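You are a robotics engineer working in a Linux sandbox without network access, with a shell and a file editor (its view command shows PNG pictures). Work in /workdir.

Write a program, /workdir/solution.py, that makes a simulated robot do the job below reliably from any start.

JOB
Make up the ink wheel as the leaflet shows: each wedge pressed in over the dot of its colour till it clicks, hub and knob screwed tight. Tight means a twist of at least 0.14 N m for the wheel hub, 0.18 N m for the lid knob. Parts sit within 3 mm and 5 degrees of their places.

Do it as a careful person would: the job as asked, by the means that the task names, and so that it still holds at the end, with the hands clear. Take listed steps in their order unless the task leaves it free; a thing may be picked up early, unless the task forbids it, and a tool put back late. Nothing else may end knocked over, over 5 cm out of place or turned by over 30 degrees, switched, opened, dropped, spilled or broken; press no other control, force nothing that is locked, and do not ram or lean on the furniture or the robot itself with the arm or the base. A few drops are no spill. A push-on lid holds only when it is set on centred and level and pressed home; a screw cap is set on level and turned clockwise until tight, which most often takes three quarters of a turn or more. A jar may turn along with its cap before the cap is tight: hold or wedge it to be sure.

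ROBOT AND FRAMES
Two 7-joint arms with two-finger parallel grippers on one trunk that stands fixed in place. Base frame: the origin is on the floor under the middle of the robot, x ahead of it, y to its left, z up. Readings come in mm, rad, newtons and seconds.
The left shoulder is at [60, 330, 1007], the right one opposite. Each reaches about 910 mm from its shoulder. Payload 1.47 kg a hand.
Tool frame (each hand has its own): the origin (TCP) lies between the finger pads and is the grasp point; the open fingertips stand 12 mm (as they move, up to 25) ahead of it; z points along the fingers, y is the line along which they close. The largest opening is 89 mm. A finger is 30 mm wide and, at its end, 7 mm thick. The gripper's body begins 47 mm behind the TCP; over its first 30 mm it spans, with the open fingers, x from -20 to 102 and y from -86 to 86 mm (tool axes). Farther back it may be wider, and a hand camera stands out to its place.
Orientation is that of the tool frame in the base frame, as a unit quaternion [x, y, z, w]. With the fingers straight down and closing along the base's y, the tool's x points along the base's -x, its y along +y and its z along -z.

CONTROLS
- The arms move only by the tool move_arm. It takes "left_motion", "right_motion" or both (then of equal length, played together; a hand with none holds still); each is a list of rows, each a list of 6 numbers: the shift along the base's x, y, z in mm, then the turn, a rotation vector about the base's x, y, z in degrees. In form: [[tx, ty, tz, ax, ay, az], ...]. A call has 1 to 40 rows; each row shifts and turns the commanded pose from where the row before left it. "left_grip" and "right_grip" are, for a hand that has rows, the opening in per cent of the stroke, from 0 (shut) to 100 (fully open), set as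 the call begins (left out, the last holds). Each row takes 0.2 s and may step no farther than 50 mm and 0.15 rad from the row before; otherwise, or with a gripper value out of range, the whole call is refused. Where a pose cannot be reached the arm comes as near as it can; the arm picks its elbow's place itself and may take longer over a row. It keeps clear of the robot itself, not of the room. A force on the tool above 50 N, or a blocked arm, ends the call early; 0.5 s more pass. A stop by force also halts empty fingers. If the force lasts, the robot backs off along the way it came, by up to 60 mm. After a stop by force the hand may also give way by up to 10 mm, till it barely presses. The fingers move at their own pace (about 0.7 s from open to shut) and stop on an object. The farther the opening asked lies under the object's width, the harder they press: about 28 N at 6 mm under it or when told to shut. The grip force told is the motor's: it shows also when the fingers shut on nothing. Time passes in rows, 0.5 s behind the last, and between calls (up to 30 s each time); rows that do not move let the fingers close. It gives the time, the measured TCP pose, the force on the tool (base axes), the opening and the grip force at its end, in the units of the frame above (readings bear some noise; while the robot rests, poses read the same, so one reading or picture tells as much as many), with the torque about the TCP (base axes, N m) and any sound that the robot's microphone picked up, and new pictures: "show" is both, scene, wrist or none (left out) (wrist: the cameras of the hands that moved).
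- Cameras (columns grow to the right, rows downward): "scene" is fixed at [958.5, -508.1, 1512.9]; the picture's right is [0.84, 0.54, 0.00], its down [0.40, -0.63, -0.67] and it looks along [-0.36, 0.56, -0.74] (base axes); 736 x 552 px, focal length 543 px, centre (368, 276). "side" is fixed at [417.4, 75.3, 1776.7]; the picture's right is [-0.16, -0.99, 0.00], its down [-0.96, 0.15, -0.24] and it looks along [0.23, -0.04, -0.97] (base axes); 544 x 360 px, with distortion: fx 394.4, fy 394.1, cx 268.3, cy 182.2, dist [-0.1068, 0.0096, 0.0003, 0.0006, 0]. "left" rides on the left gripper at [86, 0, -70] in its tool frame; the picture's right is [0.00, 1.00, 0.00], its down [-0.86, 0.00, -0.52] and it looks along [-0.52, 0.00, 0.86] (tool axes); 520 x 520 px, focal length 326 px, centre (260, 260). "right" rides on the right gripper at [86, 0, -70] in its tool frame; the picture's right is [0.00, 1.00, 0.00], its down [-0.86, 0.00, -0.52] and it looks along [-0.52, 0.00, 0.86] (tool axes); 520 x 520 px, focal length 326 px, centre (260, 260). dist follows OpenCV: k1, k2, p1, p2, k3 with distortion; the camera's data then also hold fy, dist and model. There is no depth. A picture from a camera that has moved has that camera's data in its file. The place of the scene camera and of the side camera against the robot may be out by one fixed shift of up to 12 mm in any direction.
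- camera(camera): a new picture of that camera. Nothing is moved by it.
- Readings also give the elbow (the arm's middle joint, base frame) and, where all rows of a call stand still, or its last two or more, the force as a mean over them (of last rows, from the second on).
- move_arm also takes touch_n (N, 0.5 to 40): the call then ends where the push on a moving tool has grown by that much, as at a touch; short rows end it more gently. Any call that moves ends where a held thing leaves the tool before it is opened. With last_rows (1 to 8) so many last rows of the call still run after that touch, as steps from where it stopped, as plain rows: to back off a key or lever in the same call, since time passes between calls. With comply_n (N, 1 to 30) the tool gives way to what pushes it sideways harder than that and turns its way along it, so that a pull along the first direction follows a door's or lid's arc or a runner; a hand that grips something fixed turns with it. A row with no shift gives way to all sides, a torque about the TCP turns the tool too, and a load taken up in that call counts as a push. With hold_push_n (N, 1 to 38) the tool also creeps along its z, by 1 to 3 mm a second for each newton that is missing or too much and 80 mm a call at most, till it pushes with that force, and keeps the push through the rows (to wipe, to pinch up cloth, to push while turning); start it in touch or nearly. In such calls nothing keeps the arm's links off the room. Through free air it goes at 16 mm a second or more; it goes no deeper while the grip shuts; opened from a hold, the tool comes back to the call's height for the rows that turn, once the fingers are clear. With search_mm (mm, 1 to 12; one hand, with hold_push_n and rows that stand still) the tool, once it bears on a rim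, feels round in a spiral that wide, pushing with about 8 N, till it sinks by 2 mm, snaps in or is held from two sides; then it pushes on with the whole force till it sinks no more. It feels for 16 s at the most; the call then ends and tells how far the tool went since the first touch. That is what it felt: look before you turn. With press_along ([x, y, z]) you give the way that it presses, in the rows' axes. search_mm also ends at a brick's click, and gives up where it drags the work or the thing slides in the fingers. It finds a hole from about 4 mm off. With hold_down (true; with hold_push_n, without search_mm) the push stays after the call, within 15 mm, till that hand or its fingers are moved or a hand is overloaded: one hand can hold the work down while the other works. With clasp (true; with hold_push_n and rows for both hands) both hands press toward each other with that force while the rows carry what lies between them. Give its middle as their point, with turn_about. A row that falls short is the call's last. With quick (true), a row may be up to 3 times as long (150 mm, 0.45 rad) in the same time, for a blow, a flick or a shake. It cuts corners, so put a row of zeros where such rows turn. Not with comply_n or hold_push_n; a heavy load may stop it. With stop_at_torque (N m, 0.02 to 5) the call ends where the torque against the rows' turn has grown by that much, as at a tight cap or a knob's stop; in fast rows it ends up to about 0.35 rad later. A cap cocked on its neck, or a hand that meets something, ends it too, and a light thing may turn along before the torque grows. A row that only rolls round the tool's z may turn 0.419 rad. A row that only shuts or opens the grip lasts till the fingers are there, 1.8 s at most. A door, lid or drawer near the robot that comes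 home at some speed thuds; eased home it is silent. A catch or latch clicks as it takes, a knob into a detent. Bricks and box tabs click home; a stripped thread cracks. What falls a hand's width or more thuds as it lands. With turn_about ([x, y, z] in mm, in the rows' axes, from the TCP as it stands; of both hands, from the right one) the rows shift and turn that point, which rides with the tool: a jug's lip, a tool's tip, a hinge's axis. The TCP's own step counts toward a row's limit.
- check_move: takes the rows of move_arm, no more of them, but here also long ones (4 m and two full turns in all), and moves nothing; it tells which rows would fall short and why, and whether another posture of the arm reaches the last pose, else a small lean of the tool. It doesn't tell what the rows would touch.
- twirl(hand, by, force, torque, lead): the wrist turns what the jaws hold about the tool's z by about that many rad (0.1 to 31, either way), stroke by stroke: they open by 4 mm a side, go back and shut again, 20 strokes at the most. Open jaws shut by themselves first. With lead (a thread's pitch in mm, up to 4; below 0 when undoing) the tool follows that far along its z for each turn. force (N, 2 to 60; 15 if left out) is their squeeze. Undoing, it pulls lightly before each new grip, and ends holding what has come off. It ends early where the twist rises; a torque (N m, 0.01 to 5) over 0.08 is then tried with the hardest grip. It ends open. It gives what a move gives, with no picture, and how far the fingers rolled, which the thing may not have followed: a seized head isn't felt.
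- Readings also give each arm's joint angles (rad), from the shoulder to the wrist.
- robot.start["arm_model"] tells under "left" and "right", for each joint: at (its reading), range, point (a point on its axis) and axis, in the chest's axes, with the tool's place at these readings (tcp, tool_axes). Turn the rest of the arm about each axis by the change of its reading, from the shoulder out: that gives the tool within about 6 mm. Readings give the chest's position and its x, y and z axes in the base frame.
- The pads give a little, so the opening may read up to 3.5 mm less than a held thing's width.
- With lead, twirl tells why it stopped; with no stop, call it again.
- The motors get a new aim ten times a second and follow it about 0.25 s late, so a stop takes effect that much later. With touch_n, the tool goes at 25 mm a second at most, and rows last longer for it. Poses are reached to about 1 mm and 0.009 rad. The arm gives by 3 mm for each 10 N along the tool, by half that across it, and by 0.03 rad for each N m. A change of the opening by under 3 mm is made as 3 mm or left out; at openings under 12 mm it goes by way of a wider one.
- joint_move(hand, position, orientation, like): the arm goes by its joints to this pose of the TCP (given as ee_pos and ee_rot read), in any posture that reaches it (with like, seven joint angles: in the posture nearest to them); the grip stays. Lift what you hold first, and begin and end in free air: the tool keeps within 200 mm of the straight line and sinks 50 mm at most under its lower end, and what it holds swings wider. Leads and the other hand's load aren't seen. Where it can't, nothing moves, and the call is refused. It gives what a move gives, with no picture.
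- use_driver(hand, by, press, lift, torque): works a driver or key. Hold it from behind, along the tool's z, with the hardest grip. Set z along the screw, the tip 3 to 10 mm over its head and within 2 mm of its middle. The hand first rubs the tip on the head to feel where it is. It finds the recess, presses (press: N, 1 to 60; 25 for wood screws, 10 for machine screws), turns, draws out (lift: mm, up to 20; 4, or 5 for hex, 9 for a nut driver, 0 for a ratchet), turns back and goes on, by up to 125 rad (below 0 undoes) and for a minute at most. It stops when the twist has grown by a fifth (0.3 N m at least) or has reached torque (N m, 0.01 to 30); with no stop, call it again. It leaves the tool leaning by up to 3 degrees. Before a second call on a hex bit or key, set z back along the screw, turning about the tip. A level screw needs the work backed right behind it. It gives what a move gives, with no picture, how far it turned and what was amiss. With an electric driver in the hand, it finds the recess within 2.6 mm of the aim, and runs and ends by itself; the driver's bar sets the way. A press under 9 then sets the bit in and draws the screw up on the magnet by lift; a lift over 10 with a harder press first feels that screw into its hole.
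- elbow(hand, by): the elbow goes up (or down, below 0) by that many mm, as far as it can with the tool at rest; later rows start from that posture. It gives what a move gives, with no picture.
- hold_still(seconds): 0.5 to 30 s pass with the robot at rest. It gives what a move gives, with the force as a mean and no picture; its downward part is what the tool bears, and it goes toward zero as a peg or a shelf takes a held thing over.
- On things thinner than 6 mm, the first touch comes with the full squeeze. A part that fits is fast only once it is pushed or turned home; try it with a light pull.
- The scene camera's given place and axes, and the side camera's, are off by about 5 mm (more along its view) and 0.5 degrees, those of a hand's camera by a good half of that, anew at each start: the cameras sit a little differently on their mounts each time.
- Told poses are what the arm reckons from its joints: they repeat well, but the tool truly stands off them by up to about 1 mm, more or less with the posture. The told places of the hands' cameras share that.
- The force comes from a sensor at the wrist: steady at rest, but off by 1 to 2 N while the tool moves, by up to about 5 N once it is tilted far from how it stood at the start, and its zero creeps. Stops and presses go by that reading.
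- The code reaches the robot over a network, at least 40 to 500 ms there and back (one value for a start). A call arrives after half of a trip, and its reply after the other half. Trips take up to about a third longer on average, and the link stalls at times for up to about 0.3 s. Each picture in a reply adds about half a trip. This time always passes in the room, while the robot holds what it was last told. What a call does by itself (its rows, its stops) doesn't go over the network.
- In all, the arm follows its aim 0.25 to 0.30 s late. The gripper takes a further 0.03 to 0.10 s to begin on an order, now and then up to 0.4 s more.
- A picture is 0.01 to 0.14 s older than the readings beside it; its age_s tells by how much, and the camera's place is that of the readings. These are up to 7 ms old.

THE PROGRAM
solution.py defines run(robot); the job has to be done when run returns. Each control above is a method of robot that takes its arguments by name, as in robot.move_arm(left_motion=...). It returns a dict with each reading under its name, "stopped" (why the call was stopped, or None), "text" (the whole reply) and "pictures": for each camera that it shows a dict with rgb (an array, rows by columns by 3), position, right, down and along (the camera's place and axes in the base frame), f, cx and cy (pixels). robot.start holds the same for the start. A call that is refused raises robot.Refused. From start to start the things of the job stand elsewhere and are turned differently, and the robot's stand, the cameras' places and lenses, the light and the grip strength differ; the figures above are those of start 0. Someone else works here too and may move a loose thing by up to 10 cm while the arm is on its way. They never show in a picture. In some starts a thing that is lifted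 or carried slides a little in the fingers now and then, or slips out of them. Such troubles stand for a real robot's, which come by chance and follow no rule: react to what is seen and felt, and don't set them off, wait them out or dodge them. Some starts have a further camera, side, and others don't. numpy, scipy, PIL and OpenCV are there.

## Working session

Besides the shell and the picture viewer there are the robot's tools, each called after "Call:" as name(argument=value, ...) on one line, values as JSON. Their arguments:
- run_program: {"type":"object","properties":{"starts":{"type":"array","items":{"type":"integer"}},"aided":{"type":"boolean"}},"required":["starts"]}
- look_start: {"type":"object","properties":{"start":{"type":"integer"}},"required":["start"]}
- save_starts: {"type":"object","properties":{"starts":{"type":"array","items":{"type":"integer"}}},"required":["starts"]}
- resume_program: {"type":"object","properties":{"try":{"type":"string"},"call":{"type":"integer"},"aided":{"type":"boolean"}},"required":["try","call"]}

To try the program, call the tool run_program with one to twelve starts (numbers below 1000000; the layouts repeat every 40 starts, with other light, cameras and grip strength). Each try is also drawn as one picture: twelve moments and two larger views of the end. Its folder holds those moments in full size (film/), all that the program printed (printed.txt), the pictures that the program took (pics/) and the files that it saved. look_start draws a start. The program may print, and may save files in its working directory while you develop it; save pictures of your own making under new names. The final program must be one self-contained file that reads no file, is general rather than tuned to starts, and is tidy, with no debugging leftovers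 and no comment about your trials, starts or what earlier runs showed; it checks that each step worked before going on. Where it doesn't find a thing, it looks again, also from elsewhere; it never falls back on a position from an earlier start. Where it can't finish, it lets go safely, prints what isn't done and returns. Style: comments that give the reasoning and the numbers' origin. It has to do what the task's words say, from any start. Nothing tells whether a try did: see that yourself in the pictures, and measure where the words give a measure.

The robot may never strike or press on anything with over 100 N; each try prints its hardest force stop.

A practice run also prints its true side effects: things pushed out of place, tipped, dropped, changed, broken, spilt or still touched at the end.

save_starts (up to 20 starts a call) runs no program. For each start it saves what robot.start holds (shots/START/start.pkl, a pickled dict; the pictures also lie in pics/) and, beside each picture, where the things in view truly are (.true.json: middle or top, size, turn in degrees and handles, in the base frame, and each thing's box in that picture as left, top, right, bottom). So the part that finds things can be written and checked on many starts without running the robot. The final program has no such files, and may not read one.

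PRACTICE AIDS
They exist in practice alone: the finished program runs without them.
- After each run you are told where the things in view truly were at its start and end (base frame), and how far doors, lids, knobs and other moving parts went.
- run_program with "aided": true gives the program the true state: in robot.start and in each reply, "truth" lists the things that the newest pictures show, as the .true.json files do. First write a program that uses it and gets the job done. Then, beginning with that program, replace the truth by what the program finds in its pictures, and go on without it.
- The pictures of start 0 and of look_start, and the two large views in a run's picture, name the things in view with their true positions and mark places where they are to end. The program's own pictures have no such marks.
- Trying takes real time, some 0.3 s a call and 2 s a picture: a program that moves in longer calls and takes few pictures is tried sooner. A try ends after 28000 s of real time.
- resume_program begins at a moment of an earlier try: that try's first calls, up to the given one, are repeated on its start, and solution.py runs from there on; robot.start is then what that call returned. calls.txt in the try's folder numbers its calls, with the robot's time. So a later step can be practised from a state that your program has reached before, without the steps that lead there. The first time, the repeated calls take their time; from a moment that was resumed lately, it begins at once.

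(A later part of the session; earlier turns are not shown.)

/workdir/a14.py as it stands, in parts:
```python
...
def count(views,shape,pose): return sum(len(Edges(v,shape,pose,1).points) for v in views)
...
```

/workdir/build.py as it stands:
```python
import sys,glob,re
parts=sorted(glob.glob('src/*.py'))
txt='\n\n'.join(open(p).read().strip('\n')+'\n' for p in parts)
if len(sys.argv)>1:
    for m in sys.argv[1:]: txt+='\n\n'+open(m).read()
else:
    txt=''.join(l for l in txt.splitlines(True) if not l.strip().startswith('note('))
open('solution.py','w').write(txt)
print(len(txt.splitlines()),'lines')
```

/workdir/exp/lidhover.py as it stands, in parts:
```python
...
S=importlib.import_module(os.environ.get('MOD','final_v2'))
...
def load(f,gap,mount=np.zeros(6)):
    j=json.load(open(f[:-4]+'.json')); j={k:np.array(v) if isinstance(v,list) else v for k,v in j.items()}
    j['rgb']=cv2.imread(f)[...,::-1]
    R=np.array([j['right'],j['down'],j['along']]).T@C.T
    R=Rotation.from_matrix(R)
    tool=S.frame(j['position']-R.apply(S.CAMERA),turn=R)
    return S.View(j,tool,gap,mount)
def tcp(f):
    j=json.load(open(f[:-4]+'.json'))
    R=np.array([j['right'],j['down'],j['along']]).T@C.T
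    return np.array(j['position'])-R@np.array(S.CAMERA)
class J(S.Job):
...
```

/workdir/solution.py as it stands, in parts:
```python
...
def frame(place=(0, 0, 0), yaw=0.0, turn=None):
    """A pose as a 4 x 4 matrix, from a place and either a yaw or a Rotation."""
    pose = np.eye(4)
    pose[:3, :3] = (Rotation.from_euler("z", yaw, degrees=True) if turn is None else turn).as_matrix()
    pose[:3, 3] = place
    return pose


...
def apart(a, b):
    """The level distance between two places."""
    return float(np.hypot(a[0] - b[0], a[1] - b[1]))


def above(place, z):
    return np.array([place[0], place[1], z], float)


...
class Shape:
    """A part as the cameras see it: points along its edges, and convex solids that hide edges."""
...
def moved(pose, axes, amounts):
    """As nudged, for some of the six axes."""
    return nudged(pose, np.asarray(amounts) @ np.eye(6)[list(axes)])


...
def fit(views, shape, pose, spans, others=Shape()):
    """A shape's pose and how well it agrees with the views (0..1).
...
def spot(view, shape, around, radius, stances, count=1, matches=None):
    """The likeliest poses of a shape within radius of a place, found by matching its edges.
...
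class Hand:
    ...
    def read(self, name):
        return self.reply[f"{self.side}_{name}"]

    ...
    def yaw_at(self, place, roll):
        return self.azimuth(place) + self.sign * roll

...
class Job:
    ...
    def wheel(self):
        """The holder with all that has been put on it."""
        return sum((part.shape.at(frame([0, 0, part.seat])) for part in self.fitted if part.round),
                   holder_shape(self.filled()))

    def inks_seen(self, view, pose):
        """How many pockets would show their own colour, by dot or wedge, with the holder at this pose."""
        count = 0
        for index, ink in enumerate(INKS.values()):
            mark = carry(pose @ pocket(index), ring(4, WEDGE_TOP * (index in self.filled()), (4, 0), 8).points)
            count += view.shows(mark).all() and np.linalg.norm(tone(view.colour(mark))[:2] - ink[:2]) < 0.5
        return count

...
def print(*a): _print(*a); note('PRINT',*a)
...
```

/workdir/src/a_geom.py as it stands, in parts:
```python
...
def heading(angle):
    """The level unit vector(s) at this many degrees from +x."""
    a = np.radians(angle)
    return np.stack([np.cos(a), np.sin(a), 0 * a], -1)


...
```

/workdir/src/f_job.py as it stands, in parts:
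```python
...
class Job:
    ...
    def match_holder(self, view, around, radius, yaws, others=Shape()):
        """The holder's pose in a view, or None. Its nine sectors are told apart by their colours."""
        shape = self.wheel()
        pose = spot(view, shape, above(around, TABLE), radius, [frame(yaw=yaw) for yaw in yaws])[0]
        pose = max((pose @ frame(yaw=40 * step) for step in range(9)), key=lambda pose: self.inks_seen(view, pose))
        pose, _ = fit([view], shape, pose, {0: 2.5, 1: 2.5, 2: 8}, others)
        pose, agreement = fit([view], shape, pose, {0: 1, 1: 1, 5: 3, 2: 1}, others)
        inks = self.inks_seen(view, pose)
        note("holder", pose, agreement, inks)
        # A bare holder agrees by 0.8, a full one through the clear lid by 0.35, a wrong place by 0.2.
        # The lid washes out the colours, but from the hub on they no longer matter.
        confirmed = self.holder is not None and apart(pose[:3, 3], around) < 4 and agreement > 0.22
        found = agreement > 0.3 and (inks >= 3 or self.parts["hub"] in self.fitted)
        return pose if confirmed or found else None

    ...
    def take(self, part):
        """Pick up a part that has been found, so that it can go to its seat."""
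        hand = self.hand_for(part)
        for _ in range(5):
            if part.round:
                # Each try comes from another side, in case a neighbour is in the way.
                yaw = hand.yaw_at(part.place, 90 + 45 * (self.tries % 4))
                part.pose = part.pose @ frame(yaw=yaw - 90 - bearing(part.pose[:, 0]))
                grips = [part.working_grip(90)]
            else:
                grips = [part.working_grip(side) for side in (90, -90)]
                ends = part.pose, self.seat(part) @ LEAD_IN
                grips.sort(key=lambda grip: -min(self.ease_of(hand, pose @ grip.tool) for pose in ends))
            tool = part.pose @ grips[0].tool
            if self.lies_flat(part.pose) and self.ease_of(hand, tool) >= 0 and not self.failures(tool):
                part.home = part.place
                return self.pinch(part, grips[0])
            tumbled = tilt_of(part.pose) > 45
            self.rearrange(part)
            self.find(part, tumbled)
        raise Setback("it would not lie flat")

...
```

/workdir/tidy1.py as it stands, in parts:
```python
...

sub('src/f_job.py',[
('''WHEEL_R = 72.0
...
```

Call:
run_program(starts=[171,46,3004,153], aided=true)

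```text
start 171: the program ran to its end; ended at 1543 s after 695 calls; force stops 0; side effects: none; picture: runs/036_start171/film.png
truly, at the start (base frame, mm): round pad holder middle [731.0, -104.0, 759.0], turned 106.0 degrees; ink wedge middle [676.0, 243.0, 765.0], turned -98.0 degrees; ink wedge middle [765.0, 205.0, 765.0], turned -53.0 degrees; ink wedge middle [677.0, 71.0, 765.0], turned 139.0 degrees; ink wedge middle [770.0, 327.0, 765.0], turned 22.0 degrees; ink wedge middle [747.0, 67.0, 765.0], turned -26.0 degrees; ink wedge middle [660.0, 157.0, 765.0], turned 139.0 degrees; ink wedge middle [755.0, 266.0, 765.0], turned -38.0 degrees; ink wedge middle [678.0, 310.0, 765.0], turned 7.0 degrees; ink wedge middle [749.0, 144.0, 765.0], turned 52.0 degrees; wheel lid middle [682.0, -463.0, 773.0], turned 158.0 degrees; wheel hub middle [744.0, -271.0, 781.0], turned -88.0 degrees; lid knob middle [691.0, -312.0, 764.0], turned 67.0 degrees
truly, at the end (base frame, mm): round pad holder middle [674.0, -68.0, 759.0], turned -82.0 degrees; ink wedge middle [717.0, -61.0, 765.0], turned -82.0 degrees; ink wedge middle [716.0, -95.0, 765.0], turned -82.0 degrees; ink wedge middle [691.0, -109.0, 765.0], turned -82.0 degrees; ink wedge middle [653.0, -112.0, 765.0], turned -82.0 degrees; ink wedge middle [635.0, -95.0, 765.0], turned -81.0 degrees; ink wedge middle [629.0, -53.0, 765.0], turned -82.0 degrees; ink wedge middle [641.0, -31.0, 765.0], turned -82.0 degrees; ink wedge middle [679.0, -23.0, 765.0], turned -82.0 degrees; ink wedge middle [707.0, -30.0, 765.0], turned -82.0 degrees; wheel lid middle [675.0, -68.0, 783.0], turned -148.0 degrees; wheel hub middle [674.0, -68.0, 786.0], turned -69.0 degrees; lid knob middle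 [674.0, -68.0, 810.0], turned 92.0 degrees; lid tray middle [706.0, -382.0, 755.0], turned -88.0 degrees; ink wedge tray middle [717.0, 213.0, 755.0], turned -93.0 degrees
orange wedge: the fingers did not close on it
The ink wheel is made up.

start 46: the program ran to its end; ended at 1239 s after 620 calls; force stops 0; side effects: none; picture: runs/036_start46/film.png
truly, at the start (base frame, mm): round pad holder middle [638.0, -8.0, 759.0], turned 85.0 degrees; ink wedge middle [568.0, 319.0, 765.0], turned -103.0 degrees; ink wedge middle [653.0, 273.0, 765.0], turned -58.0 degrees; ink wedge middle [551.0, 196.0, 765.0], turned -13.0 degrees; ink wedge middle [670.0, 393.0, 765.0], turned 17.0 degrees; ink wedge middle [634.0, 157.0, 765.0], turned 62.0 degrees; ink wedge middle [555.0, 262.0, 765.0], turned -73.0 degrees; ink wedge middle [649.0, 335.0, 765.0], turned -43.0 degrees; ink wedge middle [553.0, 398.0, 765.0], turned -80.0 degrees; ink wedge middle [631.0, 213.0, 765.0], turned 47.0 degrees; wheel lid middle [579.0, -327.0, 773.0], turned 164.0 degrees; wheel hub middle [629.0, -180.0, 781.0], turned -93.0 degrees; lid knob middle [550.0, -194.0, 764.0], turned -82.0 degrees; lid tray middle [602.0, -295.0, 755.0], turned -91.0 degrees
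truly, at the end (base frame, mm): round pad holder middle [644.0, -10.0, 759.0], turned -82.0 degrees; ink wedge middle [687.0, -4.0, 765.0], turned -83.0 degrees; ink wedge middle [686.0, -38.0, 765.0], turned -82.0 degrees; ink wedge middle [661.0, -52.0, 765.0], turned -82.0 degrees; ink wedge middle [622.0, -54.0, 765.0], turned -83.0 degrees; ink wedge middle [605.0, -37.0, 765.0], turned -82.0 degrees; ink wedge middle [599.0, 6.0, 765.0], turned -82.0 degrees; ink wedge middle [612.0, 27.0, 765.0], turned -83.0 degrees; ink wedge middle [649.0, 35.0, 765.0], turned -83.0 degrees; ink wedge middle [677.0, 28.0, 765.0], turned -83.0 degrees; wheel lid middle [644.0, -10.0, 783.0], turned -154.0 degrees; wheel hub middle [644.0, -10.0, 786.0], turned -80.0 degrees; lid knob middle [644.0, -10.0, 810.0], turned -72.0 degrees; lid tray middle [602.0, -295.0, 755.0], turned -91.0 degrees; ink wedge tray middle [606.0, 285.0, 755.0], turned -98.0 degrees; rocker blotter middle [780.0, -415.0, 778.0], turned -84.0 degrees
red wedge: the fingers landed on something
The ink wheel is made up.

start 3004: the program ran to its end; ended at 1292 s after 638 calls; force stops 0; side effects: none; picture: runs/036_start3004/film.png
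truly, at the start (base frame, mm): round pad holder middle [737.0, -137.0, 759.0], turned 75.0 degrees; ink wedge middle [620.0, 187.0, 765.0], turned -97.0 degrees; ink wedge middle [710.0, 150.0, 765.0], turned -52.0 degrees; ink wedge middle [617.0, 62.0, 765.0], turned -7.0 degrees; ink wedge middle [744.0, 289.0, 765.0], turned 133.0 degrees; ink wedge middle [703.0, 33.0, 765.0], turned 68.0 degrees; ink wedge middle [613.0, 128.0, 765.0], turned -67.0 degrees; ink wedge middle [699.0, 211.0, 765.0], turned -37.0 degrees; ink wedge middle [599.0, 254.0, 765.0], turned -95.0 degrees; ink wedge middle [694.0, 88.0, 765.0], turned 53.0 degrees; wheel lid middle [646.0, -451.0, 773.0], turned -111.0 degrees; wheel hub middle [671.0, -309.0, 781.0], turned -152.0 degrees; lid knob middle [586.0, -273.0, 764.0], turned 132.0 degrees; ink wedge tray middle [661.0, 157.0, 755.0], turned -92.0 degrees; lid tray middle [656.0, -412.0, 755.0], turned -85.0 degrees
truly, at the end (base frame, mm): round pad holder middle [648.0, -77.0, 759.0], turned -50.0 degrees; ink wedge middle [681.0, -49.0, 765.0], turned -50.0 degrees; ink wedge middle [698.0, -78.0, 765.0], turned -50.0 degrees; ink wedge middle [684.0, -103.0, 765.0], turned -49.0 degrees; ink wedge middle [653.0, -126.0, 765.0], turned -50.0 degrees; ink wedge middle [629.0, -121.0, 765.0], turned -49.0 degrees; ink wedge middle [602.0, -88.0, 765.0], turned -50.0 degrees; ink wedge middle [601.0, -63.0, 765.0], turned -50.0 degrees; ink wedge middle [628.0, -37.0, 765.0], turned -50.0 degrees; ink wedge middle [655.0, -27.0, 765.0], turned -50.0 degrees; wheel lid middle [648.0, -76.0, 783.0], turned -29.0 degrees; wheel hub middle [648.0, -77.0, 786.0], turned -95.0 degrees; lid knob middle [648.0, -77.0, 810.0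], turned -177.0 degrees; lid tray middle [656.0, -412.0, 755.0], turned -85.0 degrees; ink wedge tray middle [661.0, 158.0, 755.0], turned -92.0 degrees
pink wedge: the fingers did not close on it
The ink wheel is made up.

start 153: the program ran to its end; ended at 1203 s after 577 calls; force stops 0; side effects: none; picture: runs/036_start153/film.png
truly, at the start (base frame, mm): round pad holder middle [697.0, 51.0, 759.0], turned -99.0 degrees; ink wedge middle [652.0, 401.0, 765.0], turned -101.0 degrees; ink wedge middle [738.0, 358.0, 765.0], turned -56.0 degrees; ink wedge middle [639.0, 276.0, 765.0], turned -11.0 degrees; ink wedge middle [750.0, 478.0, 765.0], turned 19.0 degrees; ink wedge middle [723.0, 241.0, 765.0], turned 64.0 degrees; ink wedge middle [640.0, 342.0, 765.0], turned -71.0 degrees; ink wedge middle [732.0, 419.0, 765.0], turned -41.0 degrees; ink wedge middle [657.0, 467.0, 765.0], turned 4.0 degrees; ink wedge middle [718.0, 297.0, 765.0], turned 49.0 degrees; wheel lid middle [710.0, -311.0, 773.0], turned -115.0 degrees; wheel hub middle [739.0, -122.0, 781.0], turned 23.0 degrees; lid knob middle [665.0, -171.0, 764.0], turned -100.0 degrees
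truly, at the end (base frame, mm): round pad holder middle [654.0, 44.0, 759.0], turned -155.0 degrees; ink wedge middle [673.0, 5.0, 765.0], turned -155.0 degrees; ink wedge middle [640.0, -4.0, 765.0], turned -155.0 degrees; ink wedge middle [619.0, 16.0, 765.0], turned -155.0 degrees; ink wedge middle [606.0, 52.0, 765.0], turned -155.0 degrees; ink wedge middle [617.0, 74.0, 765.0], turned -155.0 degrees; ink wedge middle [656.0, 92.0, 765.0], turned -156.0 degrees; ink wedge middle [680.0, 86.0, 765.0], turned -155.0 degrees; ink wedge middle [698.0, 53.0, 765.0], turned -155.0 degrees; ink wedge middle [700.0, 24.0, 765.0], turned -156.0 degrees; wheel lid middle [655.0, 45.0, 783.0], turned -65.0 degrees; wheel hub middle [654.0, 44.0, 786.0], turned 42.0 degrees; lid knob middle [654.0, 44.0, 810.0], turned -77.0 degrees; ink wedge tray middle [690.0, 368.0, 755.0], turned -96.0 degrees; lid tray middle [692.0, -254.0, 755.0], turned -88.0 degrees
The ink wheel is made up.
```

```bash
cd /workdir && cp final_v2.py solution.py && cat > exp/lidwide2.py <<'E'
import sys; sys.path.insert(0,'/workdir/exp')
from lidhover import *
from multiprocessing import Pool
num=lambda f:int(os.path.basename(f).split('_')[0])
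def agree(job,v,around,radius,yaws,truth,others=S.Shape()):
    shape=job.wheel()
    pose=S.spot(v,shape,S.above(around,750),radius,[S.frame(yaw=y) for y in yaws])[0]
    pose=max((pose@S.frame(yaw=40*s) for s in range(9)),key=lambda q:job.inks_seen(v,q))
    pose,_=S.fit([v],shape,pose,{0:2.5,1:2.5,2:8},others)
    pose,a=S.fit([v],shape,pose,{0:1,1:1,5:3,2:1},others)
    return '%.2f(%3.0f)'%(a,S.apart(pose[:3,3],truth))
def one(d):
    H,mount=pickle.load(open(d+'/end.pkl','rb'))
    fs=sorted(glob.glob(d+'/pics/*_right.png'),key=num)[-5:]
    job=J(); job.fitted=[job.parts[n] for n in S.LEAFLET]+[job.parts[n] for n in ('hub','lid','knob')]
    out=d+'\n'
    for f in fs:
        t=tcp(f); v=load(f,88.9,mount)
        out+='  %s true %s'%(np.round(t[:2]),agree(job,v,t[:2]+[40,0],190,np.arange(0,40,4),H[:3,3]))
        out+='  null '+' '.join(agree(job,v,H[:2,3]+o,110,np.arange(0,40,4),H[:3,3]) for o in ([0,200],[0,-200],[200,0]))+'\n'
    return out
with Pool(2) as P: print(''.join(P.map(one,sorted(glob.glob('runs/036_*')))))
E
OMP_NUM_THREADS=1 python3 exp/lidwide2.py
```

```text
runs/036_start153
  [620.   1.] true 0.34(  4)  null 0.19(189) 0.18(246) 0.18(160)
  [500.   1.] true 0.38(  4)  null 0.19(132) 0.17(201) 0.18(104)
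  [617. 147.] true 0.41(  3)  null 0.18(302) 0.18(135) 0.18(136)
  [ 620. -179.] true 0.18(179)  null 0.22(136) 0.18(179) 0.19( 90)
  [700. -29.] true 0.32(  3)  null 0.18(136) 0.16(157) 0.23(258)
runs/036_start171
  [620.   1.] true 0.35(  6)  null 0.14(189) 0.21(216) 0.13(139)
  [501.   0.] true 0.34(  6)  null 0.15(192) 0.17(129) 0.00( 97)
  [619. 149.] true 0.16(152)  null 0.16(152) 0.19(140) 0.16(139)
  [ 621. -179.] true 0.32(  6)  null 0.16(136) 0.14(223) 0.17(137)
  [701. -29.] true 0.35(  6)  null 0.14(197) 0.15(164) 0.14(137)
runs/036_start3004
  [619.  -0.] true 0.41(  3)  null 0.13(167) 0.16(177) 0.13(136)
  [499.  -1.] true 0.38(  3)  null 0.14(162) 0.16( 91) 0.17(109)
  [617. 146.] true 0.13( 87)  null 0.13( 88) 0.20(122) 0.16( 87)
  [ 619. -180.] true 0.36(  3)  null 0.13(154) 0.12(245) 0.13(141)
  [699. -30.] true 0.41(  3)  null 0.13(168) 0.14(166) 0.13(211)
runs/036_start46
  [620.   0.] true 0.38(  3)  null 0.14(180) 0.16(194) 0.14(134)
  [499.  -0.] true 0.38(  2)  null 0.15(213) 0.14(192) 0.16(137)
  [616. 146.] true 0.39(  3)  null 0.16(139) 0.18( 91) 0.17(189)
  [ 619. -180.] true 0.35(  3)  null 0.17(101) 0.14(158) 0.15( 85)
  [699. -30.] true 0.38(  3)  null 0.14(181) 0.16(133) 0.17(238)
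```

```bash
cd /workdir && cat > exp/hubnull.py <<'E'
import sys; sys.path.insert(0,'/workdir/exp')
from lidhover import *
from multiprocessing import Pool
R=pickle.load(open('exp/lidhover.pkl','rb'))
first={}
for r in R: first.setdefault(os.path.dirname(r[0]),r)
num=lambda f:int(os.path.basename(f).split('_')[0])
def agree(job,v,around,radius,yaws,truth,others=S.Shape()):
    shape=job.wheel()
    pose=S.spot(v,shape,S.above(around,750),radius,[S.frame(yaw=y) for y in yaws])[0]
    pose=max((pose@S.frame(yaw=40*s) for s in range(9)),key=lambda q:job.inks_seen(v,q))
    pose,_=S.fit([v],shape,pose,{0:2.5,1:2.5,2:8},others)
    pose,a=S.fit([v],shape,pose,{0:1,1:1,5:3,2:1},others)
    return a,S.apart(pose[:3,3],truth),job.inks_seen(v,pose)
def one(r):
    f,mount,p,t=r
    d=os.path.dirname(f)
    fs=[g for g in sorted(glob.glob(d+'/*_right.png'),key=num) if num(g)<num(f) and abs(tcp(g)[2]-860)<2 and S.apart(tcp(g),t)<60]
    job=J(); job.fitted=[job.parts[n] for n in S.LEAFLET]+[job.parts['hub']]
    v=load(fs[-1],88.9,mount); c=p[:3,3]
    out=[agree(job,v,c,25,np.arange(0,40,4),c)]
    for k in range(6): out.append(agree(job,v,c+(38+6*k)*S.heading(67*k),25,np.arange(0,40,4),c))
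    return '%-14s'%d[5:-5]+' '.join('%.2f(%2.0f,%d)'%o for o in out)
with Pool(2) as P: print('\n'.join(P.map(one,list(first.values())[::2])))
E
OMP_NUM_THREADS=1 python3 exp/hubnull.py
```

```text
033_start41   0.53( 0,9) 0.17(48,2) 0.19(71,1) 0.17(72,2) 0.17(72,2) 0.17(87,1) 0.18(71,2)
033_start52   0.55( 0,9) 0.17(47,2) 0.18(71,2) 0.21(75,2) 0.19(71,2) 0.18(70,2) 0.19(71,2)
033_start66   0.52( 0,9) 0.13(47,1) 0.13(47,1) 0.14(47,3) 0.13(71,2) 0.13(78,2) 0.14(72,2)
033_start70   0.51( 0,9) 0.15(48,2) 0.16(74,1) 0.15(72,2) 0.15(69,2) 0.16(85,1) 0.17(73,1)
033_start73   0.48( 0,9) 0.15(47,1) 0.16(46,2) 0.16(47,1) 0.16(70,1) 0.14(88,1) 0.15(70,1)
033_start76   0.51( 0,9) 0.13(45,1) 0.12(47,1) 0.13(71,2) 0.13(72,2) 0.14(87,1) 0.14(71,2)
034_start2003 0.48( 0,9) 0.18(50,2) 0.17(70,1) 0.19(69,2) 0.19(71,2) 0.18(87,2) 0.17(71,1)
034_start4011 0.52( 0,9) 0.19(46,1) 0.20(71,1) 0.21(76,0) 0.20(73,2) 0.19(72,2) 0.19(73,2)
034_start6027 0.49( 0,9) 0.12(45,2) 0.12(71,1) 0.11(71,2) 0.12(71,2) 0.12(70,2) 0.12(72,2)
034_start77   0.45( 0,9) 0.14(46,1) 0.12(46,1) 0.14(70,2) 0.14(70,2) 0.14(71,2) 0.14(70,1)
034_start8005 0.52( 0,9) 0.15(47,2) 0.15(70,1) 0.17(47,2) 0.17(71,2) 0.16(70,2) 0.16(73,2)
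035_start116  0.53( 0,9) 0.15(16,4) 0.15(70,1) 0.14(71,2) 0.15(71,2) 0.14(86,1) 0.14(72,2)
035_start126  0.51( 0,9) 0.17(45,1) 0.17(45,2) 0.16(71,2) 0.17(68,2) 0.15(86,1) 0.17(71,1)
035_start144  0.52( 0,9) 0.15(45,2) 0.16(75,1) 0.16(47,1) 0.16(71,2) 0.16(70,2) 0.17(70,2)
035_start150  0.54( 0,9) 0.16(18,4) 0.18(71,1) 0.16(70,2) 0.17(71,2) 0.17(86,1) 0.17(75,1)
035_start165  0.48( 0,9) 0.13(45,2) 0.13(71,1) 0.13(71,2) 0.14(72,1) 0.15(71,2) 0.15(72,1)
035_start187  0.49( 0,9) 0.12(46,1) 0.13(72,1) 0.12(70,2) 0.13(72,2) 0.14(70,2) 0.13(71,1)
```

```bash
cd /workdir && python3 - <<'E'
p='src/f_job.py'
t=open(p).read()
def rep(old,new):
    global t
    assert t.count(old)==1,old
    t=t.replace(old,new)
rep('''        # A bare holder agrees by 0.8, a full one through the clear lid by 0.35, a wrong place by 0.2.
''','''        # A bare holder agrees by 0.8, a full one through the clear lid by 0.3 to 0.4, a wrong place by 0.2.
''')
rep('''        found = agreement > 0.3 and (inks >= 3 or self.parts["hub"] in self.fitted)
''','''        found = agreement > 0.26 if self.parts["hub"] in self.fitted else agreement > 0.3 and inks >= 3
''')
rep('''                # Each try comes from another side, in case a neighbour is in the way.
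                yaw = hand.yaw_at(part.place, 90 + 45 * (self.tries % 4))
''','''                # Each try comes from another side, in case a neighbour is in the way. The lid's plate
                # keeps neighbours off: where a pinch on the lid fails, it rests on something and is moved.
                side = 0 if part is self.parts["lid"] else self.tries % 4
                yaw = hand.yaw_at(part.place, 90 + 45 * side)
''')
open(p,'w').write(t)
E
python3 build.py && diff final_v2.py solution.py; python3 -m pyflakes solution.py 2>&1 | head; awk 'length>120' solution.py | wc -l; cp solution.py final_v3.py; md5sum solution.py
```

```text
1614 lines
1014c1014
<         # A bare holder agrees by 0.8, a full one through the clear lid by 0.35, a wrong place by 0.2.
---
>         # A bare holder agrees by 0.8, a full one through the clear lid by 0.3 to 0.4, a wrong place by 0.2.
1017c1017
<         found = agreement > 0.3 and (inks >= 3 or self.parts["hub"] in self.fitted)
---
>         found = agreement > 0.26 if self.parts["hub"] in self.fitted else agreement > 0.3 and inks >= 3
1350,1351c1350,1353
<                 # Each try comes from another side, in case a neighbour is in the way.
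<                 yaw = hand.yaw_at(part.place, 90 + 45 * (self.tries % 4))
---
>                 # Each try comes from another side, in case a neighbour is in the way. The lid's plate
>                 # keeps neighbours off: where a pinch on the lid fails, it rests on something and is moved.
>                 side = 0 if part is self.parts["lid"] else self.tries % 4
>                 yaw = hand.yaw_at(part.place, 90 + 45 * side)
python3.13: No module named pyflakes
0
cfdc1ec1c3c0813d9af642dabfee7b9e  solution.py
```

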